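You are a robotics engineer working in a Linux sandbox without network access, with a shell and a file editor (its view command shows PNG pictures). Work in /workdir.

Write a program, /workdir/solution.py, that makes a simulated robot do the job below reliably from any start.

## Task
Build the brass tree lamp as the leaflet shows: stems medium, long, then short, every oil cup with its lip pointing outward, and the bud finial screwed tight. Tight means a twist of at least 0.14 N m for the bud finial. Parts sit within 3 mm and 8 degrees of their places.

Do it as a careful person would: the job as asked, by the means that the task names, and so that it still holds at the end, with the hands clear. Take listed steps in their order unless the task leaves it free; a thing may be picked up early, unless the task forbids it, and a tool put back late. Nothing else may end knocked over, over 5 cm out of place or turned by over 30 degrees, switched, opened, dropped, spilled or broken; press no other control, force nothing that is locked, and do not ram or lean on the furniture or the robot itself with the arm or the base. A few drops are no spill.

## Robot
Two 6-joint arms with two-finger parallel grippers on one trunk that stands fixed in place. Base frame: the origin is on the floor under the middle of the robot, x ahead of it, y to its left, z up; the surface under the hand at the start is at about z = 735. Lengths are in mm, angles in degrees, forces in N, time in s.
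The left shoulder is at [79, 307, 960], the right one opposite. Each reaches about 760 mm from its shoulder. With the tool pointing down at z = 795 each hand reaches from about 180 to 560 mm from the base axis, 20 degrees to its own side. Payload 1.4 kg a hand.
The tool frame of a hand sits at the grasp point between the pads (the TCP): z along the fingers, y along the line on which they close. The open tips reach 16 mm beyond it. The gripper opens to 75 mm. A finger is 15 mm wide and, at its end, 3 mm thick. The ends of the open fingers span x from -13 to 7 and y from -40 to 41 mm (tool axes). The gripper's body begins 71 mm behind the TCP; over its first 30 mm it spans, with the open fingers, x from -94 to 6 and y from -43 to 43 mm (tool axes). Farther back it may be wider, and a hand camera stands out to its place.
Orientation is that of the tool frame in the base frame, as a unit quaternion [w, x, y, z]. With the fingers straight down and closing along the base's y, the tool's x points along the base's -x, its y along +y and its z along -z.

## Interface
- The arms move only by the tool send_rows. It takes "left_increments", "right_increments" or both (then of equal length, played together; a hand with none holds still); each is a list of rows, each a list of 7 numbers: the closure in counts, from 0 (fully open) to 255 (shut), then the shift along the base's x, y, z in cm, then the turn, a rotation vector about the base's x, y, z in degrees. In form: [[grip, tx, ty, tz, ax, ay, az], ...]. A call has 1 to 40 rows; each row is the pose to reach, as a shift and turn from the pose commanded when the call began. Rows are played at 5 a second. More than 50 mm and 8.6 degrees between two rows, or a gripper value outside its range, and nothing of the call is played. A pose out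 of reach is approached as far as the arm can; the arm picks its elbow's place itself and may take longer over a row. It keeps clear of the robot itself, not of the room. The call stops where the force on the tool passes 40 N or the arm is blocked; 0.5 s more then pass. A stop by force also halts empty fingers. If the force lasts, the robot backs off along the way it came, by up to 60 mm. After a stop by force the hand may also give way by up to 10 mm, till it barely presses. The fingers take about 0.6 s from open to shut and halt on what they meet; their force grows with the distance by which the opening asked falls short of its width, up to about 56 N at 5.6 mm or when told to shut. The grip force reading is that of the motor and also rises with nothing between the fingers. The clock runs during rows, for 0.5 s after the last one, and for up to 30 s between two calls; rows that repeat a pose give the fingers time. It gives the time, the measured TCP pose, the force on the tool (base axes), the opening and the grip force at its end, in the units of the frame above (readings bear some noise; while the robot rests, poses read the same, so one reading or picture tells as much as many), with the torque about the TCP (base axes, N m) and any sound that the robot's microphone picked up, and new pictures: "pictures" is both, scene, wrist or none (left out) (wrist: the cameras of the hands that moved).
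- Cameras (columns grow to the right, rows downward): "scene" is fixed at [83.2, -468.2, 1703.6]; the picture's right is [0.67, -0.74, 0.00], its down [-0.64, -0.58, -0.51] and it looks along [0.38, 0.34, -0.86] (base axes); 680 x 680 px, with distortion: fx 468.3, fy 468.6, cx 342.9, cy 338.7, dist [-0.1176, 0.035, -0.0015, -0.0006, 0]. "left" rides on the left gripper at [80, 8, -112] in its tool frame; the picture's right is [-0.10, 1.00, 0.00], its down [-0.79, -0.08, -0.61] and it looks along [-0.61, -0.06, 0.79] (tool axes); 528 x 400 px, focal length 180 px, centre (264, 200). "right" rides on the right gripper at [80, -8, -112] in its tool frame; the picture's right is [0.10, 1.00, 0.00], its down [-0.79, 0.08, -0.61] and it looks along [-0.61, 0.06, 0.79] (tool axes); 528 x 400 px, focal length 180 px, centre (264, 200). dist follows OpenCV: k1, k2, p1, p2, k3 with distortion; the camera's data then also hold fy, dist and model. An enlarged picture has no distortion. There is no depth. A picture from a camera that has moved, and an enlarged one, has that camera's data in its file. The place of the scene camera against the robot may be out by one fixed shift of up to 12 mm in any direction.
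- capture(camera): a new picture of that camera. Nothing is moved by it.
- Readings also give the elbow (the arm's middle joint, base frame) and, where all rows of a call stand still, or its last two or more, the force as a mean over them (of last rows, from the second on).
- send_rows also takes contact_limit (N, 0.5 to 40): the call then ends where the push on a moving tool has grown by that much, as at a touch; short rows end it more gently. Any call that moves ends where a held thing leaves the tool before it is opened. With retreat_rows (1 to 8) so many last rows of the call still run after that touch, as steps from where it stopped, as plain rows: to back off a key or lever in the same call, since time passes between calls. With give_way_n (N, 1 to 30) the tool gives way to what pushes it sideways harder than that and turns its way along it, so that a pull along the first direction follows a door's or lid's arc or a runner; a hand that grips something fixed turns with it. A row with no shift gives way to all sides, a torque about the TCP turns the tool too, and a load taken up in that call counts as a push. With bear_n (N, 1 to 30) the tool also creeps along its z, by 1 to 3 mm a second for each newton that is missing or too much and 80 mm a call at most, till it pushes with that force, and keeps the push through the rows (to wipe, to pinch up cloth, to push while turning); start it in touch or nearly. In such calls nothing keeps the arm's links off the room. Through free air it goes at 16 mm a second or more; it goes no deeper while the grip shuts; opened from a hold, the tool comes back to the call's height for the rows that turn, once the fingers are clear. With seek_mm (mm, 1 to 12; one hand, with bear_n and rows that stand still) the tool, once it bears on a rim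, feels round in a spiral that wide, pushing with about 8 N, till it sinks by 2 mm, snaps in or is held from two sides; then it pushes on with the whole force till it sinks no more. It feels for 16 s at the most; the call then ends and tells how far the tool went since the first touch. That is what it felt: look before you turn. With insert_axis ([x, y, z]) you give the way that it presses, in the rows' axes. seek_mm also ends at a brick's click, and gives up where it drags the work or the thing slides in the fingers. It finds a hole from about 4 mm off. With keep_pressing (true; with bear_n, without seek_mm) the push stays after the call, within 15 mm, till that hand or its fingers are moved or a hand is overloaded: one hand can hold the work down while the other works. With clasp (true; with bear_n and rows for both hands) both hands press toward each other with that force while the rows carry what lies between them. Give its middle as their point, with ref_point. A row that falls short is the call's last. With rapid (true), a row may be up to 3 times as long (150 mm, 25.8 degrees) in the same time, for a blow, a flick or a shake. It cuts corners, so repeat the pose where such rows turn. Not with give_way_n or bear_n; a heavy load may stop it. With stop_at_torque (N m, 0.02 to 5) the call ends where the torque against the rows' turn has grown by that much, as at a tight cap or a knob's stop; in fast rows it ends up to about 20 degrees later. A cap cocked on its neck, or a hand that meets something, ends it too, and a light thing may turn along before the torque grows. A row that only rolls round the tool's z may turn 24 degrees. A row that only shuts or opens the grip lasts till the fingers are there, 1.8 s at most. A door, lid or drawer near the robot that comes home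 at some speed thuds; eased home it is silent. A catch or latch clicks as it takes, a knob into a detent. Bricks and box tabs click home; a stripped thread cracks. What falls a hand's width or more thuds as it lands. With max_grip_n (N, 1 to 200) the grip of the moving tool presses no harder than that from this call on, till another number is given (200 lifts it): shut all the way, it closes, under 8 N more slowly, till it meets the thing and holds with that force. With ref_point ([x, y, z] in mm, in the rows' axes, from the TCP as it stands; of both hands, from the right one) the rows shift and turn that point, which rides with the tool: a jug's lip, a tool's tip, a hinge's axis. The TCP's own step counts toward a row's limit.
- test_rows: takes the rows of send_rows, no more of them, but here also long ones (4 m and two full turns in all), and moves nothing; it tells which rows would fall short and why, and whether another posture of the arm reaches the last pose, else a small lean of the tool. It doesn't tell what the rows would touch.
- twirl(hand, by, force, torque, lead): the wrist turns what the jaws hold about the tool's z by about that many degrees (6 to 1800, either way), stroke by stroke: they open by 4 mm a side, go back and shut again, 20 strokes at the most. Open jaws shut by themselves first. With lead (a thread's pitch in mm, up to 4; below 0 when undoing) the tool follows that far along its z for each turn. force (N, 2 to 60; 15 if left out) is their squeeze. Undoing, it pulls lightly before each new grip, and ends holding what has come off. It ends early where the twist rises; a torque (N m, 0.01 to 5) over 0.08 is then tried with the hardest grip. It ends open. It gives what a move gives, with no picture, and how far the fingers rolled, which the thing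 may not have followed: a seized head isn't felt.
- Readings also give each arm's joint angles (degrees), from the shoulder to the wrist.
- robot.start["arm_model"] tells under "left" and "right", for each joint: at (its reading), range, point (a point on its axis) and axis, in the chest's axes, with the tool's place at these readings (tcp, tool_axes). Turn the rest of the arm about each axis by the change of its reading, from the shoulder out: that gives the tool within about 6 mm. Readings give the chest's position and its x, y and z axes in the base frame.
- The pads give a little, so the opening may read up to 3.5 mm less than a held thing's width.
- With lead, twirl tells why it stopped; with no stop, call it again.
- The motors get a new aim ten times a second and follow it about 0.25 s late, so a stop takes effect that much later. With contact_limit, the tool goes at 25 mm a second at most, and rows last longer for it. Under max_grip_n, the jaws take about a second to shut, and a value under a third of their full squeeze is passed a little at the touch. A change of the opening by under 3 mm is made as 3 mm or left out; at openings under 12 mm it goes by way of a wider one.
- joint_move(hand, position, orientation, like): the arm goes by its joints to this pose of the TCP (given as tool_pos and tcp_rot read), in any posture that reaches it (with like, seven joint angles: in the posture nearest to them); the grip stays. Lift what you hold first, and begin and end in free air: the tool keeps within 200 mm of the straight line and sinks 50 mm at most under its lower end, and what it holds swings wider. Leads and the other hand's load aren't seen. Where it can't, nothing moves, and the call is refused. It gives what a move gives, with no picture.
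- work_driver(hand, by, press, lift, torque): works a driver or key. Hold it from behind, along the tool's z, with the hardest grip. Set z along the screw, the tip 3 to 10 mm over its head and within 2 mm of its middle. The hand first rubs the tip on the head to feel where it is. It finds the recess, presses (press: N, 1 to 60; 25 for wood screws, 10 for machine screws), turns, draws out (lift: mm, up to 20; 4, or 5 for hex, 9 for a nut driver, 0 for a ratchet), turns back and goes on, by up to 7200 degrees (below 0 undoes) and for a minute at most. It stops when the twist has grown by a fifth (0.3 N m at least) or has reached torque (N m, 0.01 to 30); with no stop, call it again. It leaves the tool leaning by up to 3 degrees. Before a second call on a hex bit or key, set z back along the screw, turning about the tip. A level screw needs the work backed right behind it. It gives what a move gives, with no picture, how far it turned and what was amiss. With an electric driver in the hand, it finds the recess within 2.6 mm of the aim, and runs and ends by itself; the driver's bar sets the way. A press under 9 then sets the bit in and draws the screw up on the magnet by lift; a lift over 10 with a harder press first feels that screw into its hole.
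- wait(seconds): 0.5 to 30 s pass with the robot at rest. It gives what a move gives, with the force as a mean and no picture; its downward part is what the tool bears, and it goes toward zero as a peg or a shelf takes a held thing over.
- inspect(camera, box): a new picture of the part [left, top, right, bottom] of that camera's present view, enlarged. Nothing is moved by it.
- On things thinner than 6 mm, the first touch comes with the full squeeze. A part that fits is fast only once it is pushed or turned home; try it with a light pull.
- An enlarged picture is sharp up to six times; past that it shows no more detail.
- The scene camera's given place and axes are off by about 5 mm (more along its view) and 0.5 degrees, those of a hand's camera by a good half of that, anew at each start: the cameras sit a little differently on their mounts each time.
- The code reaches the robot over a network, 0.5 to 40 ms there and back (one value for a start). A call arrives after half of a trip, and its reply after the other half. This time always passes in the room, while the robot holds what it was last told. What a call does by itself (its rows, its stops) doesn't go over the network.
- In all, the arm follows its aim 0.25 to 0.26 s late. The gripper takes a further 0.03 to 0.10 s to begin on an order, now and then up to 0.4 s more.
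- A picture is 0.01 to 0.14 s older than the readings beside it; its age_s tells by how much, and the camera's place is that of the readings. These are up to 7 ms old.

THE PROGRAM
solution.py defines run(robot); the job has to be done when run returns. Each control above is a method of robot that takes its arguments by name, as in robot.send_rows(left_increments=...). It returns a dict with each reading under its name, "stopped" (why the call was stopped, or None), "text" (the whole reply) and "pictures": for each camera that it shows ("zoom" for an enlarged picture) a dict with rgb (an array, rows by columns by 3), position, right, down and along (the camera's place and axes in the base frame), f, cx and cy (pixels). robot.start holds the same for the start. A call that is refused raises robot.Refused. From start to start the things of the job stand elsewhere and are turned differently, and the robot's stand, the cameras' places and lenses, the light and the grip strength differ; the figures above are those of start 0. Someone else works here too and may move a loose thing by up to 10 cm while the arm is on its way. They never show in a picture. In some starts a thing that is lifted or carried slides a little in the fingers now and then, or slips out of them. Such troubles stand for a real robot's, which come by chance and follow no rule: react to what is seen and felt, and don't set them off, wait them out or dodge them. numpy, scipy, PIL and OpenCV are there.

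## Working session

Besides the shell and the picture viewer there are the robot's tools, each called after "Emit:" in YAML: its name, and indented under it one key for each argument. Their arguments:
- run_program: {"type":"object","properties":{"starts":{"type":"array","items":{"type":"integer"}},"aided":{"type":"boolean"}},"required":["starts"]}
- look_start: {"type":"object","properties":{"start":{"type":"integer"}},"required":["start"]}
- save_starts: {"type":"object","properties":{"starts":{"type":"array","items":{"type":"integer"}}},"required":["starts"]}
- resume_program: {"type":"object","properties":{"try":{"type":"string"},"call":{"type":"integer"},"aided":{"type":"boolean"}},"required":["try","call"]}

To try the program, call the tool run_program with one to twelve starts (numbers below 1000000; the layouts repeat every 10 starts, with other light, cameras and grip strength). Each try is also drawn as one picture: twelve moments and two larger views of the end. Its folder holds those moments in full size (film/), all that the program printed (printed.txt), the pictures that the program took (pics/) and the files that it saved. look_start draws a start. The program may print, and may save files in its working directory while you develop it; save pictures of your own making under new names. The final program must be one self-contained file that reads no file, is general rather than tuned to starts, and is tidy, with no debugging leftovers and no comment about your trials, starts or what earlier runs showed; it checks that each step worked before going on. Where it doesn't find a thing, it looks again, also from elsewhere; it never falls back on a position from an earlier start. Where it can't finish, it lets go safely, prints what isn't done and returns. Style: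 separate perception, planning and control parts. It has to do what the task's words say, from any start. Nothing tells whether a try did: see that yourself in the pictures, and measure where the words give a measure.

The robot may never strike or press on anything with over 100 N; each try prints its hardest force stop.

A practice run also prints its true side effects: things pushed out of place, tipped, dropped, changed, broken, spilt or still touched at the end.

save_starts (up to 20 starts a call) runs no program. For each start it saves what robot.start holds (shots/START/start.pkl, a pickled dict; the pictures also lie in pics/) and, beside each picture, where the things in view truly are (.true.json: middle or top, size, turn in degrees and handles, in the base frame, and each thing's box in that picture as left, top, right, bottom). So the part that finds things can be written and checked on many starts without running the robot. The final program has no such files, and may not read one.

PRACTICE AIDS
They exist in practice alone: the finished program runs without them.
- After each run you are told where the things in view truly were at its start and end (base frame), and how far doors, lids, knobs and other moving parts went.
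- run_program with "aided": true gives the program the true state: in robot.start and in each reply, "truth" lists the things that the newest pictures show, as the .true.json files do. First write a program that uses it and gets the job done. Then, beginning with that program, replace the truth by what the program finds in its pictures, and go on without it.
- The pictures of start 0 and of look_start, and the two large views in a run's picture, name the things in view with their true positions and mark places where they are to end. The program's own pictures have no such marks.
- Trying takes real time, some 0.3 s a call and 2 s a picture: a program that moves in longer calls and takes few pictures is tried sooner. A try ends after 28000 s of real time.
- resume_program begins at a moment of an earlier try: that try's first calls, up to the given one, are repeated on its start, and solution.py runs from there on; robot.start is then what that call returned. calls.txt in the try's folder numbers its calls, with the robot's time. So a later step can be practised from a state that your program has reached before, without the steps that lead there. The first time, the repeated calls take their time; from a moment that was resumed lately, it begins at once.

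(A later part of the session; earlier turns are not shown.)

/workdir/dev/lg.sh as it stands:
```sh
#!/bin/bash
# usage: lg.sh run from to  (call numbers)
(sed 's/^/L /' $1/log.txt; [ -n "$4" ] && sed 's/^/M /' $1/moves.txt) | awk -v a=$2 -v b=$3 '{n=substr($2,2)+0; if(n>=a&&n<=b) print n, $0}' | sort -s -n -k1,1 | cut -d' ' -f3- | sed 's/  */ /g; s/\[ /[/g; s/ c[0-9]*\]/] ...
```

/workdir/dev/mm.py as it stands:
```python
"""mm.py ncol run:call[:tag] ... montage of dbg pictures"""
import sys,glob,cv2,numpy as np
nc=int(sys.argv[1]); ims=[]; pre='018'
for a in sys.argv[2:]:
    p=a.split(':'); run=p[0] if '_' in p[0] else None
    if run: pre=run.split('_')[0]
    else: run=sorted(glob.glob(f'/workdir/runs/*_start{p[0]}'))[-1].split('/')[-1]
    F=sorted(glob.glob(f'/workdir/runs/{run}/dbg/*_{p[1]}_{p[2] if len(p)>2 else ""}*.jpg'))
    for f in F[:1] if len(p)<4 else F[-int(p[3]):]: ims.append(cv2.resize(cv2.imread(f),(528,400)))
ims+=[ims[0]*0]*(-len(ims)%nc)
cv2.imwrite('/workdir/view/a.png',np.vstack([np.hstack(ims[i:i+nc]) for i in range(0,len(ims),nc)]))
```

```bash
cd /workdir; dev/lg.sh runs/019_start43 640 720 m | grep -v "CKPT stroke" | cut -c1-210 | tail -62; python3 dev/mm.py 3 43:706 43:712 43:718
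```

```text
[684 892s] r 3 lag [-0.09 -0.02 0.02 -1.19 -0.35 -2.2] F [1.1 0.3 -0.2] M [0.03 0.25 0.01] w 26.5 q [-2. 31. 60. 84. -14. -87.] 
[685 898s] stroke 165.0 None [-0.02 1.17 1.46 -5.82 0.15 -2.5] [0.01 -0.77 -0.13]
[685 898s] r 23 lag [-0.02 1.17 1.46 -5.82 0.15 -2.5] F [-16.8 -0.5 -0.3] M [0.01 -0.77 -0.13] w 26.5 q [-2. 32. 58. 84. 10. 76.] {'stop_at_torque': 0.15} 
[686 900s] r 2 lag [0.03 0.18 0.49 -1.82 0.15 -0.9] F [-1.2 -0.1 -0.7] M [-0.06 0.01 0.01] w 44.5 q [-2. 32. 57. 84. 10. 77.] 
[687 905s] r 23 lag [-0.25 0. 0.06 -0.97 -0.16 -1.15] F [-1. -0.4 0.5] M [0. 0.02 0.01] w 44.5 q [-2. 31. 60. 84. -14. -86.] 
[689 906s] r 2 lag [-0.32 -0.1 -0.02 -0.07 -0.45 -1.58] F [1. 0.8 0.7] M [-0.02 0.01 0.01] w 44.5 q [-2. 31. 60. 84. -14. -87.] 
[690 908s] grip 0.62 0.71 [-0.33 -0.48 0.09] gap 1.2 z 971.8 w 25.4
[690 908s] r 3 lag [-0.32 0.04 0.16 -0.37 -0.15 -1.88] F [0.7 -0.1 1.6] M [0.02 0.09 -0.01] w 25.4 q [-2. 31. 60. 84. -14. -87.] 
[691 915s] stroke 168.0 None [-0.15 0.79 1.94 -5.7 0.21 -2.17] [0.02 -0.51 0.04]
[691 915s] r 23 lag [-0.15 0.79 1.94 -5.7 0.21 -2.17] F [-11.6 0.7 0.2] M [0.02 -0.51 0.04] w 25.4 q [-2. 32. 58. 84. 10. 78.] {'stop_at_torque': 0.15} 
[692 916s] r 2 lag [0.01 0.3 0.93 -2.3 -0.89 -1.47] F [-2.1 0.4 -0.8] M [0. 0.01 0.04] w 44.5 q [-2. 32. 57. 84. 10. 79.] 
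[693 921s] r 23 lag [-0.11 -0.12 0.07 -0.08 -0.7 -1.22] F [-1.5 0.9 -0.4] M [0.02 -0.05 0.] w 44.5 q [-2. 31. 60. 84. -14. -86.] 
[695 922s] r 2 lag [-0.07 -0.01 -0.09 -1.08 0.04 -2.01] F [-0.3 0.4 -0.2] M [-0.02 0. 0.01] w 44.5 q [-2. 31. 61. 84. -14. -87.] 
[696 924s] grip 0.79 0.74 [-0.1 -0.38 -1.37] gap 0.2 z 970.4 w 26.5
[696 924s] r 3 lag [-0.07 -0.04 0.14 -0.58 -0.16 -1.91] F [0.4 0.1 -0.5] M [0.03 0.11 0.01] w 26.5 q [-2. 31. 60. 84. -14. -87.] 
[697 932s] stroke 168.0 None [0.19 0.92 1.44 -5.42 0.01 -1.99] [0.03 -0.47 0.05]
[697 932s] r 23 lag [0.19 0.92 1.44 -5.42 0.01 -1.99] F [-6.6 -0.8 0.1] M [0.03 -0.47 0.05] w 26.5 q [-3. 32. 58. 84. 10. 79.] {'stop_at_torque': 0.15} 
[698 933s] r 2 lag [0.17 0.14 0.95 -2.12 0.01 -2.99] F [1.5 -0.4 0.6] M [-0.01 0.02 0.02] w 44.5 q [-2. 32. 59. 83. 10. 79.] 
[699 938s] r 23 lag [0.06 0.04 0.15 -0.79 -0.5 -1.25] F [3.2 -0.3 1.2] M [0.02 0.05 0.02] w 44.5 q [-2. 31. 60. 84. -14. -86.] 
[701 939s] r 2 lag [0. 0.05 0.05 -0.87 0.12 -1.88] F [-4.7 0. -2.1] M [-0.05 -0.02 -0.04] w 44.5 q [-2. 31. 61. 83. -14. -87.] 
[702 941s] grip 0.63 0.74 [0.57 0.81 -1.73] gap -1.6 z 968.7 w 26.1
[702 941s] r 3 lag [-0.01 0.04 0.13 -0.77 -0.48 -2.88] F [-2.1 -1.5 -0.3] M [-0.01 0.01 0.] w 26.1 q [-2. 31. 61. 83. -14. -87.] 
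[703 948s] stroke 168.0 None [0.1 1.27 0.97 -5.93 0.79 -2.67] [0.07 -0.18 -0.01]
[703 948s] r 23 lag [0.1 1.27 0.97 -5.93 0.79 -2.67] F [-9.3 -0.4 0.] M [0.07 -0.18 -0.01] w 25.9 q [-2. 33. 58. 84. 10. 79.] {'stop_at_torque': 0.15} 
[704 950s] r 2 lag [0.19 0.25 0.49 -1.63 0.19 -1.97] F [4.9 -1. 1.1] M [0.04 0.06 -0.02] w 43.9 q [-2. 33. 58. 83. 10. 80.] 
[705 955s] r 23 lag [-0.08 -0.19 0.08 -0.35 -0.65 -0.91] F [1.7 0.4 0.4] M [-0.03 0.01 -0.07] w 43.9 q [-2. 31. 60. 84. -14. -90.] 
[707 956s] r 2 lag [-0.04 -0.03 -0.12 -0.78 -0.23 -2.55] F [2. 0.5 -0.2] M [0. 0.01 -0.01] w 43.9 q [-2. 31. 61. 84. -14. -90.] 
[708 957s] grip 0.68 0.72 [-1.28 -1.87 0.6] gap -0.9 z 969.3 w 25.6
[708 957s] r 3 lag [0.19 -0.18 0.44 0.02 0.27 -1.55] F [-4.5 1. -0.1] M [0.14 0.17 0.07] w 25.6 q [-2. 31. 60. 84. -14. -91.] 
[709 964s] stroke 174.0 None [0.29 0.59 1.65 -4.43 0.98 -0.82] [0.01 -0.96 0.03]
[709 964s] r 24 lag [0.29 0.59 1.65 -4.43 0.98 -0.82] F [-1.5 0.1 2.1] M [0.01 -0.96 0.03] w 25.4 q [-3. 32. 59. 84. 10. 81.] {'stop_at_torque': 0.15} 
[710 965s] r 2 lag [0.35 0.19 0.79 -2.43 0.98 -2.72] F [2.8 0.4 1.6] M [0.03 0.08 0.09] w 44.5 q [-3. 32. 59. 84. 10. 82.] 
[711 970s] r 24 lag [0.01 -0.04 0. -0.19 -0.38 -1.77] F [2. 0.5 1.3] M [-0.01 -0.03 -0.04] w 44.5 q [-2. 31. 61. 84. -14. -89.] 
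[713 972s] r 2 lag [-0.16 -0.13 0.04 -0. -0.39 -1.02] F [-4.4 -0.2 -2.1] M [0.04 -0.04 -0.05] w 44.5 q [-2. 31. 60. 84. -14. -90.] 
[714 973s] grip 0.41 0.70 [-0.06 2.94 1.38] gap 0.0 z 970.7 w 26.1
[714 973s] r 3 lag [-0.08 -0.21 0.03 0.5 -0.89 -1.72] F [-4.3 0.3 -0.1] M [-0.03 -0.13 0.] w 26.1 q [-2. 31. 60. 84. -14. -90.] 
[715 979s] stroke 174.0 None [-0.44 0.46 2.8 -3.51 -0.36 -1.99] [-0.04 -0.84 -0.02]
[715 979s] r 24 lag [-0.44 0.46 2.8 -3.51 -0.36 -1.99] F [-17.8 -0.1 0.] M [-0.04 -0.84 -0.02] w 26.1 q [-2. 32. 58. 84. 10. 81.] {'stop_at_torque': 0.15} 
[716 980s] r 2 lag [-0.27 -0.13 0.74 -0.91 0.34 -1.69] F [0.8 -0.5 0.9] M [0.01 0.03 0.01] w 44.1 q [-2. 32. 58. 84. 10. 83.] 
[717 985s] r 23 lag [-0.03 0.07 0.22 -0.38 0.15 -1.66] F [5.5 -0.2 2.2] M [-0.05 0. 0.02] w 44.1 q [-2. 31. 61. 83. -14. -86.] 
[718 985s] SETBACK the finial is not to be seen on the rod 
[718 985s] ==== CKPT tightening the finial
[718 985s] SETBACK a pose is out of reach 
[718 985s] ==== CKPT tightening the finial
[718 985s] SETBACK a pose is out of reach 
[718 985s] ==== CKPT tightening the finial
[718 985s] SETBACK a pose is out of reach 
[718 985s] ==== CKPT tightening the finial
[718 985s] SETBACK a pose is out of reach 
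[718 985s] ==== CKPT tightening the finial
[718 985s] SETBACK a pose is out of reach 
[718 985s] ==== CKPT tightening the finial
[718 985s] SETBACK a pose is out of reach 
[718 985s] ==== CKPT tightening the finial
[718 985s] SETBACK a pose is out of reach 
[718 985s] ==== CKPT tightening the finial
[718 985s] SETBACK a pose is out of reach 
[718 985s] ==== CKPT tightening the finial
[718 985s] SETBACK a pose is out of reach 
[718 985s] ==== CKPT tightening the finial
[718 985s] SETBACK a pose is out of reach 
[719 991s] r 22 lag [-0.32 -0.09 0.2 -0.78 0.66 -1.35] F [1.3 -1.1 2.2] M [-0.06 0.05 0.01] w 44.1 q [-25. -16. 96. 65. 0. -0.] 
```

View /workdir/view/a.png

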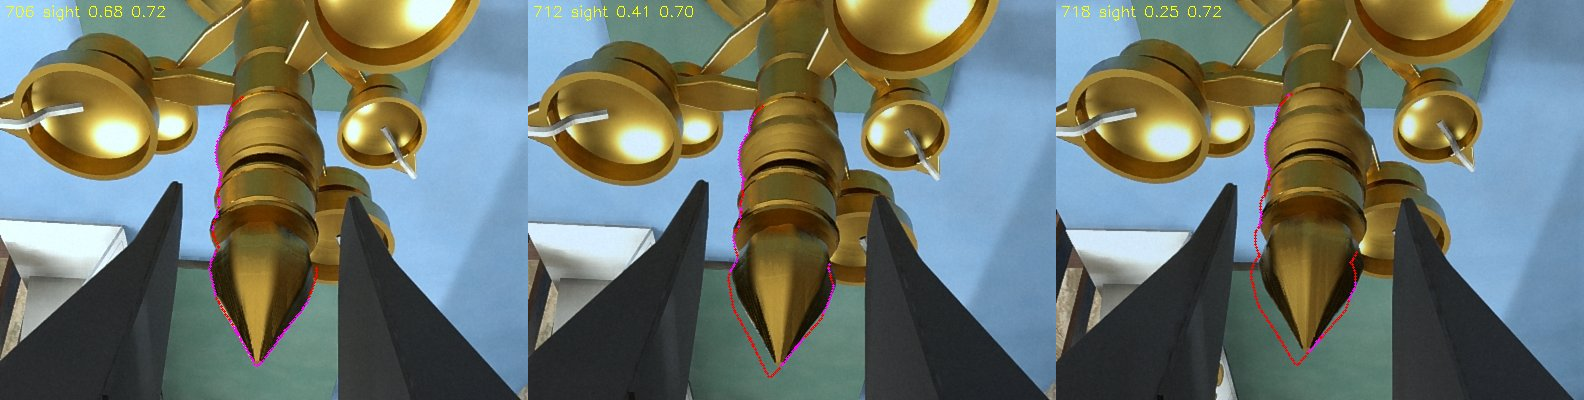

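```bash
cd /workdir; wc -l dev/src/*; cat /tmp/r1.txt /tmp/r2.txt | tail -5; ls cases | tail -12
```

```text
   190 dev/src/a_geometry.py
   204 dev/src/b_models.py
   524 dev/src/c_vision.py
   509 dev/src/d_planning.py
   167 dev/src/e_control.py
   295 dev/src/f_job.py
   548 dev/src/g_build.py
    80 dev/src/y_debug.py
  2517 total
61 (114, 'ck') 114 (149, 'ck') 149 (181, 'ck') 181 (232, 'ck') 232 (286, 'ck') 286 (340, 'ck') 340 (375, 'ck') 61 (91, 'ck') 91 (149, 'ck') 149 (181, 'ck') 181 (238, 'ck') 238 (292, 'ck') 018_start30
018_start31
018_start33
018_start34
018_start36
018_start38
019_start42
019_start43
```

```bash
cd /workdir; cat dev/src/g_build.py
```

```text
class Handling:
    """Takes loose parts and sets them down."""

    def __init__(self, shop):
        self.shop, self.scene = shop, shop.scene

    def sees(self, arm, part, radius):
        """Measures a loose part from where the arm is; tells whether it lies within the radius."""
        picture = self.shop.picture(arm, np.vstack([part.points + way for way in ring(radius, 0, 4)]))
        seen = measured(picture, self.scene.settled(part), radius, resting_spread(part.pose, 1.5), self.shop.brass(part), radius > 8)
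        log('look', part.kind.name, '%.2f' % seen.match, twist_between(part.pose, seen.pose))  #dbg
        if seen.match > 0.55:
            part.pose = seen.pose
        return seen.match > 0.55

    def look_in_hand(self, arm, spread=IN_HAND_SPREAD):
        """Measures how the held part sits in the fingers."""
        load = arm.load
        picture = self.shop.picture(arm, np.vstack([load.points, load.points - 8 * UP]))
        load.pose = picture.eye.pose @ invert(arm.model.mount) @ arm.in_hand
        seen = measured(picture, load, 10, spread, self.shop.brass())
        in_hand = arm.model.mount @ invert(picture.eye.pose) @ seen.pose
        log('in hand', load.kind.name, '%.2f' % seen.match, twist_between(arm.in_hand, in_hand), 'width %.1f' % arm.opening)  #dbg
        if seen.match > 0.45:
            arm.in_hand = in_hand

    def above_ground(self, tool, opening):
        """The tool pose, lifted a little if its fingertips would graze the table or a board."""
        tips = np.vstack([apply(tool @ finger, np.vstack(FINGER_SECTIONS[:2])) for finger in finger_poses(opening)])
        return shift(0, 0, np.clip(max(self.scene.support(tip) + 2 - tip[2] for tip in tips), 0, 4)) @ tool

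    def take(self, move):
        """Takes a loose part and lifts it."""
        arm, part, shop = move.arm, move.part, self.shop
        kind, height = part.kind, hover_height(part.pose)
        shop.last_seen = part.middle
        arm.set_opening(move.opening)
        shop.travel(arm, raised(part.pose @ move.grasp, height))
        overview = shop.learn_posture(arm)
        if not self.sees(arm, part, 15):
            shop.lose(part)
            raise Setback(f"the {kind.name} is not where it was")
        shop.mind_strays(overview)
        obstacles = self.scene.obstacles(part)
        if best_placing(arm.model, obstacles, part.pose[None], invert(move.grasp), move.opening, [height]) is None:
            raise Setback(f"the {kind.name} needs another grasp")
        above = shift(0, 0, kind.radius + 8 if not kind.reach else 35)
        arm.slide(above @ part.pose @ move.grasp)
        if not self.sees(arm, part, 5):
            shop.lose(part)
            raise Setback(f"the {kind.name} is not under the hand")
        tool = self.above_ground(part.pose @ move.grasp, move.opening)
        arm.slide(above @ tool)
        if arm.slide(tool, speed=40, contact_limit=14) and norm(arm.tool[:3, 3] - tool[:3, 3]) > 5:
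            raise Setback(f"the fingers met something on the way to the {kind.name}")
        in_hand = invert(arm.tool) @ part.pose
        arm.shut(CARRY_SQUEEZE)
        log('gripped', kind.name, 'width %.1f of %.1f' % (arm.opening, move.width), twist_between(tool, arm.tool))  #dbg
        if abs(arm.opening - move.width) > 5:
            shop.lose(part)
            arm.open(move.opening)
            raise Setback(f"the fingers did not close on the {kind.name}")
        self.scene.loose.remove(part)
        off_centre = apply(in_hand @ move.grasp, GRIP_POINT[None])[0, 1]
        arm.held, arm.in_hand, arm.taken_from = kind, shift(0, -off_centre, 0) @ in_hand, part.pose
        arm.slide(raised(arm.tool, height))
        self.look_in_hand(arm)

    def set_down(self, arm, poses, falls=False):
        """Stands or lays the held part at the handiest of the poses; gives it, unless it falls over there."""
        kind, opening, shop = arm.held, min(arm.opening + 16, MAX_OPENING), self.shop
        pose = best_placing(arm.model, self.scene.obstacles(), poses, arm.in_hand, opening)
        if pose is None:
            raise Setback(f"no way to set the {kind.name} down")
        shop.travel(arm, raised(pose @ invert(arm.in_hand), HOVER_Z))
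        shop.mind_strays(shop.learn_posture(arm))
        if any(cdist(stray, apply(pose, kind.points)).min() < 5 for stray in self.scene.strays) or \
                best_placing(arm.model, self.scene.obstacles(), pose[None], arm.in_hand, opening) is None:
            raise Setback(f"the spot for the {kind.name} is not free")
        for height in (45, 14):
            tool = shift(0, 0, height) @ pose @ invert(arm.in_hand)
            if arm.slide(tool) or norm((arm.tool - tool)[:3, 3]) > 6:
                raise Setback(f"something is in the way of the {kind.name}")
        self.look_in_hand(arm)
        pose = nearest_equal(kind, pose, arm.load.pose)
        arm.slide(shift(0, 0, 8) @ pose @ invert(arm.in_hand), speed=40)
        arm.slide(shift(0, 0, -1) @ pose @ invert(arm.in_hand), speed=20)
        arm.relax()
        show_now(self.shop, arm, 'down')  #dbg
        part = Body.of(kind, pose)
        arm.open(opening)
        arm.slide(raised(arm.tool, HOVER_Z))
        if falls:
            self.shop.last_seen = part.middle
            return None
        self.scene.loose.append(part)
        self.sees(arm, part, 12)
        return part

    def put_down(self, arm):
        """Gets rid of the held part at any free spot, upright if that can be."""
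        kind, obstacles = arm.held, self.scene.obstacles()
        spots = list(itertools.islice(free_spots(self.scene, obstacles, kind, [arm], 25), 4))
        for attitude in (np.eye(4), turn("y", 180.0 * kind.reversible), arm.taken_from) if spots else ():
            poses = np.concatenate([resting_at(kind, turn("z", AROUND) @ attitude, spot) for spot in spots])
            if best_placing(arm.model, obstacles, poses, arm.in_hand, arm.opening + 16) is not None:
                return self.set_down(arm, poses)
        return self.set_down(arm, arm.taken_from[None])

    def fetch(self, parts, goal_costs, early=False):
        """Brings the handiest of the parts toward the builder's hand, by way of stops; tells whether it is there.

        early: the part is only to be brought to a stop.
        """
        name, shop = parts[0].kind.name, self.shop
        for _ in range(4):
            moves = [plan_move(self.scene, part, goal_costs, shop.builder, shop.helper, early) for part in parts]
            move = min(filter(None, moves), key=lambda move: move.cost, default=None)
            if move is None:
                for part in parts:
                    shop.lose(part)
                raise Setback(f"no way to take the {name}")
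            log('MOVE', describe(move, move.part))  #dbg
            self.scene.failed_grasps.append(move.part.pose @ move.grasp)
            self.take(move)
            self.scene.failed_grasps.pop()
            if move.stop is None:
                return True
            parts = [self.set_down(move.arm, move.part.kind.equals(move.stop), move.falls)]
            if early or move.falls:
                return False
        raise Setback(f"the {name} does not come to stand")


class Fitting:
    """Puts the part that the builder holds in its place on the lamp, and checks it there."""

    def __init__(self, shop, handling):
        self.shop, self.scene, self.handling = shop, shop.scene, handling
        self.builder, self.helper = shop.builder, shop.helper
        self.side_view = False
        self.unchecked = None

    @property
    def load_spread(self):
        """A cup's lip does not stand out against the brass of the lamp, so what is known of it counts for more."""
        return CUP_OVER_LAMP_SPREAD if self.builder.held is CUP else IN_HAND_SPREAD

    def watch(self, target):
        """Brings the helper's camera to look across the builder's line of sight."""
        sight = bearing(target - self.builder.model.camera(self.builder.joints)[:3, 3])
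        across = np.clip(wrap(sight + 160, 180) - 70, -110, -30)
        self.side_view = self.shop.view(self.helper, target, across, 50, 260, beside_other=True)

    def sight(self, base, place, part=None):
        """Measures a part, or else the held one, and the base that it goes on, as the builder's camera sees them."""
        builder, shop = self.builder, self.shop
        points = np.vstack([(part or builder.load).points, ring(30, -35, 8) + (base.pose @ place)[:3, 3]])
        pictures = [shop.picture(builder, points)]
        tool = pictures[0].eye.pose @ invert(builder.model.mount)
        seen = Body.of(base.kind, base.pose, (1.5, 1.5, 4, 3, 3, 2) if base.kind.reach else (0.4, 0.4, 3, 3, 3, 2))
        stems = [stem for stem in self.scene.fitted if base.kind is FOOT and stem.kind.reversible and stem is not part]
        seen.pieces = seen.pieces + [apply(invert(base.pose) @ stem.pose, piece) for stem in stems for piece in stem.pieces]
        clutter = shop.brass(base, part, *stems)
        if part is None:
            load = Body.of(builder.held, tool @ builder.in_hand, self.load_spread)
        else:
            load = Body.of(part.kind, part.pose, (3, 3, 6, 3, 3, 2))
        way = shift(image_shift(pictures[0], seen, 8, clutter + [load]))
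        seen.pose, load.pose = way @ seen.pose, way @ load.pose if part else load.pose
        fit(pictures, [load, seen], (12, 8, 5), clutter)
        if part and part.kind.folds:
            load.pose = load.pose @ best_turn(pictures, load, clutter + [seen])
        if self.side_view:
            pictures.append(shop.picture(self.helper, points, (0.3, 0.3, 0.3, 5, 5, 5)))
            align_side_view(pictures[1], seen, load, pictures[0].eye, clutter)
        fit(pictures, [load, seen], (8, 6, 4, 3, 3), clutter)
        if part is None:
            log('sight %.2f %.2f' % (load.match, seen.match), twist_between(builder.in_hand, invert(tool) @ load.pose))  #dbg
            builder.in_hand = invert(tool) @ load.pose
        return load, seen

    def line_up(self, base, place):
        """Steers the held part to the place by sight; gives the base as it was seen."""
        builder, kind = self.builder, self.builder.held
        for tolerance in (0, 1.0, 1.3, 1.6, 2.0, 2.5):
            load, seen = self.sight(base, place)
            if min(load.match, seen.match) < 0.35:
                raise Setback(f"the {kind.name} and its place are not to be seen")
            goal = seen.pose @ place
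            if not kind.folds:
                goal = shift(goal[:3, 3] - load.pose[:3, 3]) @ aligned(load.pose, goal[:3, 2])
            error = twist_between(load.pose, goal)
            log('line up', error, 'base', twist_between(base.pose, seen.pose))  #dbg
            step = error * (0.6 if tolerance else 1.0)
            step[5] *= not tolerance or abs(error[5]) > 3
            tool = nudge(builder.load.pose, step) @ invert(builder.in_hand)
            builder.shift_aim(twist_between(builder.tool, tool), 15)
            if norm(error[3:5]) < tolerance and norm(error[:3]) < 1.5 * tolerance:
                return seen
        raise Setback(f"the {kind.name} does not line up")

    def insert(self, base, place, depth, slack):
        """Lines the held part up at a place, given in the frame of the base, and lowers it by the depth.

        It may fall short of that by the slack. Gives the base as it was seen.
        """
        builder, goal = self.builder, base.pose @ place
        self.shop.travel(builder, shift(0, 0, 22) @ goal @ invert(builder.in_hand))
        self.handling.look_in_hand(builder, self.load_spread)
        builder.slide(shift(0, 0, 6) @ goal @ invert(builder.in_hand), 40)
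        self.watch(goal[:3, 3])
        for _ in range(3):
            seen = self.line_up(base, place)
            down = -seen.pose[:3, 2]
            way = depth + (seen.pose @ place - builder.load.pose)[:3, 3] @ down
            went = builder.push(down * (way + 1), 18)
            log('inserted %.1f of %.1f' % (went, way))  #dbg
            show_now(self.shop, builder, 'entered')  #dbg
            if went > way - slack:
                return seen
            builder.push(-down * (way + 1), 30)
        raise Setback(f"the {builder.held.name} does not go into its place")

    def over_rod(self, kind):
        """The heights through which the hand lowers a part down the rod."""
        top = self.scene.foot.pose[2, 3] + ROD_HEIGHT + kind.grip_height
        return [top + 30, top - 20, top - 70]

    def start_on_rod(self, depth, slack):
        """Brings the held part by the depth over the rod's end; gives the way down the rod."""
        builder, scene, kind = self.builder, self.scene, self.builder.held
        seat = best_placing(builder.model, scene.obstacles(), kind.equals(scene.seat(kind)), builder.in_hand,
                            builder.opening + 16, self.over_rod(kind))
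        if seat is None:
            raise Setback(f"the {kind.name} does not sit well in the fingers")
        if seat[2, 2] < 0:
            seat, builder.in_hand = seat @ kind.flip, builder.in_hand @ kind.flip
        place = invert(scene.foot.pose) @ seat
        place[2, 3] = ROD_HEIGHT + HOVER_GAP
        self.unchecked = scene.foot, Body.of(kind, scene.seat(kind))
        if kind is FINIAL:
            self.unchecked[1].pose = scene.foot.pose @ shift(0, 0, ROD_HEIGHT - depth)
        return -self.insert(scene.foot, place, HOVER_GAP + depth, slack).pose[:3, 2]

    def release(self):
        """Lets the held part go in its place, backs off and checks it."""
        base, part = self.unchecked
        self.builder.relax()
        show_now(self.shop, self.builder, 'seated')  #dbg
        self.builder.open(self.builder.opening + 16)
        self.scene.fitted.append(part)
        self.shop.withdraw(self.builder)
        if not self.check(base, part):
            raise Setback(f"the {part.kind.name} did not stay in its place")

    def thread(self):
        """Slides the held stem or crown down the rod."""
        builder, seat = self.builder, self.scene.seat(self.builder.held)
        down = self.start_on_rod(14, 4.0)
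        for short, speed in ((16, 50), (4, 18)):
            builder.push(down * max(builder.load.pose[2, 3] - seat[2, 3] - short, 1), speed)
        self.release()

    def seat_cup(self, crown, socket):
        """Lowers the held cup into the socket; if the crown has crept round, the cup brings it back."""
        builder, scene, place = self.builder, self.scene, invert(crown.pose) @ socket
        if best_placing(builder.model, scene.obstacles(), socket[None], builder.in_hand, builder.opening + 16,
                        [hover_height(socket)]) is None:
            raise Setback("the cup does not sit well in the fingers")
        self.unchecked = crown, Body.of(CUP, socket)
        depth = SOCKET_RIM - SOCKET_FLOOR + 6
        seen = self.insert(crown, shift(0, 0, depth) @ place, depth, 2.7)
        back = wrap(bearing(scene.seat(crown.kind)[:3, 0]) - bearing(seen.pose[:3, 0]), 360 / crown.kind.folds)
        back = np.clip(back, -20, 20) if abs(back) > 3 else 0.0
        log('crown back', back)  #dbg
        if back:
            builder.swing(seen.pose[:3, 3], back)
        scene.move_crown(crown, (turn("z", back) @ seen.pose)[:3, :3])
        self.unchecked[1].pose = crown.pose @ place
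        self.release()

    def sightings(self, base, part, from_here):
        """The poses of a part on the lamp, measured against its base, from one side after the other."""
        builder, place = self.builder, invert(base.pose) @ part.pose
        outward = bearing(part.middle - builder.model.shoulder[:3, 3])
        for azimuth in [None] * from_here + [0, 45, -45]:
            if azimuth is not None:
                self.side_view = False
                if not self.shop.view(builder, part.middle, outward + azimuth, 35 if part.kind is CUP else 50, 190):
                    continue
            seen, under = self.sight(base, place, part)
            log('CHECK', part.kind.name, '%.2f %.2f' % (seen.match, under.match), twist_between(place, invert(under.pose) @ seen.pose), 'base', twist_between(base.pose, under.pose))  #dbg
            if seen.match > 0.55:
                yield base.pose @ invert(under.pose) @ seen.pose if under.match > 0.5 else seen.pose

    def check(self, base, part, from_here=True):
        """Tells whether a fitted part sits well. One that does not counts as loose or, if unseen, as missing."""
        scene, pose = self.scene, None
        for pose in self.sightings(base, part, from_here):
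            if sits_well(part, pose):
                if part.kind.reach:
                    scene.move_crown(part, pose[:3, :3])
                self.unchecked = None
                return True
        scene.fitted.remove(part)
        self.shop.last_seen, self.unchecked = part.middle, None
        if pose is not None and part.kind is CUP:
            scene.loose.append(Body.of(CUP, pose))
        return False

    def review(self):
        """After a setback at the lamp: finds the foot again, and looks whether the part has dropped into its place."""
        base, part = self.unchecked
        offset = invert(base.pose) @ part.pose
        self.shop.find_foot()
        part.pose = base.pose @ offset
        if part not in self.scene.fitted and part.kind in self.shop.missing():
            self.scene.fitted.append(part)
        if part in self.scene.fitted:
            self.check(base, part, from_here=False)
        self.unchecked = None


class Screwing:
    """Screws the finial down the rod, stroke by stroke."""

    def __init__(self, shop, fitting):
        self.shop, self.scene, self.builder, self.fitting = shop, shop.scene, shop.builder, fitting
        self.aimed_twist = AIMED_TWIST

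    def start(self):
        """Sets the held finial on the rod's end, turns it back, and then forward till the thread has taken."""
        builder, fitting = self.builder, self.fitting
        fitting.start_on_rod(THREAD_LEAD_IN, 3.0)
        fitting.side_view = False
        self.shop.park(self.shop.helper)
        builder.push(-UP, 18)
        point, aim = builder.load.pose[:3, 3], builder.model.tool(builder.aim)
        forward, back = turning_range(builder.model, self.scene.obstacles(), aim, point, builder.opening + 16)
        log('first stroke', forward, back)  #dbg
        builder.swing(point, back)
        builder.swing(point, -min(back - forward, back + 45, 120), 0.5)
        fitting.release()

    def grip(self, finial, tool):
        """Swings the open hand round the finial to that pose and grips; gives the gap left under the finial."""
        builder, stem = self.builder, self.scene.on_rod(SHORT)
        builder.swing(finial.pose[:3, 3], wrap(bearing(tool[:3, 1]) - bearing(builder.tool[:3, 1])))
        seen, under = self.fitting.sight(stem, invert(stem.pose) @ finial.pose, finial)
        if seen.match < 0.4:
            self.fitting.unchecked = self.scene.foot, finial
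            raise Setback("the finial is not to be seen on the rod")
        way = (seen.pose - finial.pose)[:3, 3]
        builder.slide(shift(way) @ tool, 30)
        builder.shut(SCREW_SQUEEZE)
        if abs(builder.opening - FINIAL.grip_width) > 4:
            raise Setback("the fingers did not close on the finial")
        finial.pose = shift(way) @ finial.pose
        log('grip %.2f %.2f' % (seen.match, under.match), way, 'gap %.1f' % (seen.pose[2, 3] - under.pose[2, 3] - SHORT.height), 'z %.1f' % seen.pose[2, 3], 'w %.1f' % builder.opening)  #dbg
        return seen.pose[2, 3] - under.pose[2, 3] - SHORT.height

    def stroke(self, finial, angle):
        """Turns the gripped finial clockwise by the angle; tells whether a rising twist stopped that."""
        builder, sink = self.builder, THREAD_PITCH * angle / 360
        stopped = builder.swing(finial.pose[:3, 3], -angle, sink + 0.4, stop_at_torque=SEATING_TORQUE)
        log('stroke', angle, stopped and 'STOP', builder.lag, builder.reading('moment'))  #dbg
        if stopped and "torque" not in stopped:
            raise Setback(f"the hand stopped in a stroke: {stopped}")
        return bool(stopped)

    def pull_tight(self, finial, angle):
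        """Turns on in small steps till the twist is well over what is asked; tells whether it came to that."""
        twists = []
        for _ in range(int(min(angle, 60) / 3)):
            self.builder.swing(finial.pose[:3, 3], -3.0)
            twists.append(self.builder.twist)
            log('  twist', self.builder.lag, self.builder.reading('moment'), 'w %.1f' % self.builder.opening, '%.2f' % twists[-1])  #dbg
            if len(twists) > 5 and np.mean(twists[-3:]) > self.aimed_twist:
                return True
        self.aimed_twist = max(self.aimed_twist - 0.04, LEAST_TWIST)
        return False

    def tighten(self):
        builder, finial = self.builder, self.scene.on_rod(FINIAL)
        obstacles, stiff = self.scene.obstacles(finial), False
        self.fitting.side_view = False
        self.shop.park(self.shop.helper)
        tool, angle = plan_stroke(builder.model, obstacles, finial, SCREW_OPENING)
        if angle < 30:
            raise Setback("there is no room to turn the finial")
        midway = turn_about(finial.pose[:3, 3], -angle / 2) @ tool
        builder.set_opening(SCREW_OPENING + 10)
        self.shop.travel(builder, shift(clear_way(builder.model, obstacles, midway, SCREW_OPENING)) @ midway)
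        builder.slide(midway, 60)
        for _ in range(int(360 * 10 / angle)):
            tool, angle = plan_stroke(builder.model, obstacles, finial, SCREW_OPENING, tool)
            gap, tight = self.grip(finial, tool), False
            checkpoint(self.assembly, 'stroke')  #dbg
            if not stiff:
                stiff = self.stroke(finial, angle)
            elif gap < 3.5:
                tight, stiff = self.pull_tight(finial, angle), False
            else:
                stiff = self.back_off(finial, angle)
            builder.open(SCREW_OPENING)
            if tight:
                builder.swing(finial.pose[:3, 3], wrap(bearing(midway[:3, 1]) - bearing(builder.tool[:3, 1])))
                self.shop.withdraw(self.builder)
                return
        raise Setback("the finial does not come tight")

    def back_off(self, finial, angle):
        """Undoes a finial that binds before it is down, as one does that has started askew."""
        builder, point = self.builder, finial.pose[:3, 3]
        for _ in range(2):
            builder.open(SCREW_OPENING)
            builder.swing(point, -angle)
            builder.shut(SCREW_SQUEEZE)
            builder.swing(point, angle, -THREAD_PITCH * angle / 360)
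        return False


class Assembly:
    """Goes through the leaflet's steps, and picks up the thread after each setback."""

    def __init__(self, robot):
        self.shop = Workshop(robot)
        self.scene, self.builder = self.shop.scene, self.shop.builder
        self.handling = Handling(self.shop)
        self.fitting = Fitting(self.shop, self.handling)
        self.screwing = Screwing(self.shop, self.fitting)
        self.screwing.assembly = self  #dbg
        self.surveyed = self.tight = False

    def look_round(self):
        self.shop.get_bearings()
        self.shop.survey()
        self.surveyed = True

    def loose(self, kind):
        """The loose parts of a kind; missing ones are searched for first."""
        self.shop.search(kind)
        parts = [part for part in self.scene.loose if part.kind is kind]
        if not parts:
            raise Setback(f"no {kind.name} is to be found")
        return parts

    def rod_costs(self, kind):
        scene = self.scene
        return fitting_costs(self.builder.model, scene.obstacles(), kind, scene.seat(kind), self.fitting.over_rod(kind))

    def clear_behind(self):
        """Brings forward the parts to which the growing lamp would bar the way."""
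        for kind in STACK[2:]:
            part = self.loose(kind)[0]
            if self.shop.arm_for(part.middle) is self.builder:
                now, later = (picking_costs(self.builder.model, scene.obstacles(part), part)[0].min()
                              for scene in (self.scene, self.scene.finished()))
                log('behind', part.kind.name, now, later)  #dbg
                if later > now + 2:
                    self.handling.fetch([part], self.rod_costs(kind), early=True)

    def stack(self, kind):
        if kind is LOWER_CROWN:
            self.clear_behind()
        if self.handling.fetch(self.loose(kind), self.rod_costs(kind)):
            (self.screwing.start if kind is FINIAL else self.fitting.thread)()

    def hang_cup(self, crown):
        """Fills the farthest free socket; a cup that sits badly in one is set right first."""
        scene, cups = self.scene, self.loose(CUP)
        free = [socket for socket, cup in zip(sockets_of(crown), scene.cups_on(crown)) if cup is None]
        socket = max(free, key=lambda socket: norm(socket[:3, 3] - self.builder.model.shoulder[:3, 3]))
        for stray, near in itertools.product(cups, free):
            if norm(stray.middle - near[:3, 3]) < 40:
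                socket, cups = near, [stray]
                self.fitting.unchecked = crown, Body.of(CUP, socket)
        costs = fitting_costs(self.builder.model, scene.obstacles(cups[0]), CUP, socket, [hover_height(socket)])
        if self.handling.fetch(cups, costs):
            self.fitting.seat_cup(crown, socket)

    def tighten(self):
        self.screwing.tighten()
        self.tight = True

    def steps_left(self):
        """The steps that are not done, in their order, as (description, action)."""
        if not self.surveyed:
            yield "finding the parts", self.look_round
        for kind in STACK:
            part = self.scene.on_rod(kind)
            if part is None:
                yield f"fitting the {kind.name}", functools.partial(self.stack, kind)
            for _ in range(self.scene.cups_on(part).count(None) if part else kind.folds):
                yield f"setting a cup on the {kind.name}", functools.partial(self.hang_cup, part)
        if not self.tight:
            yield "tightening the finial", self.tighten

    def free_hands(self):
        """Brings both hands, empty, into free air. A part that is on the rod already is let go there."""
        shop, scene = self.shop, self.scene
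        for arm in shop.arms:
            if arm.closure == 255 and (not arm.held or scene.round_rod(arm.load)):
                shop.last_seen = arm.tool[:3, 3]
                arm.open(arm.opening + 16)
            if grip_z(arm.tool) < HOVER_Z - 5 and not scene.near_rod(arm.tool[:3, 3]):
                arm.slide(raised(arm.tool, HOVER_Z))
            elif not arm.held and scene.obstacles().clearance(arm.shells(arm.joints[None]))[0] < 10:
                shop.withdraw(arm)
            if arm.held:
                self.handling.put_down(arm)

    def build(self):
        """Works till the lamp is done, or till many tries in a row bring it no farther."""
        fewest, tries = np.inf, 0
        while steps := list(self.steps_left()):
            fewest, tries = min(fewest, len(steps)), 0 if len(steps) < fewest else tries + 1
            if tries > MOST_TRIES:
                return
            description, action = steps[0]
            checkpoint(self, description)  #dbg
            try:
                if self.surveyed:
                    self.free_hands()
                    self.shop.examine_strays()
                (self.fitting.review if self.fitting.unchecked else action)()
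            except (Setback, ValueError) as setback:
                print(f"Setback in {description}: {setback}")
                log('SETBACK', setback, '' if isinstance(setback, Setback) else traceback.format_exc())  #dbg

    def leave(self):
        """Lets go of whatever is held and takes both hands away from the lamp."""
        for action in (self.free_hands, self.free_hands, *(functools.partial(self.shop.park, arm) for arm in self.shop.arms)):
            try:
                action()
            except (Setback, ValueError) as setback:
                print(f"Setback in taking the hands away: {setback}")


def run(robot):
    robot = Spy(robot)  #dbg
    assembly = Assembly(robot)
    assembly = resumed(robot, assembly)  #dbg
    assembly.build()
    assembly.leave()
    undone = list(dict.fromkeys(description for description, _ in assembly.steps_left()))
    print("Not done: " + "; ".join(undone) if undone else "The lamp is built and the finial is tight.")
```

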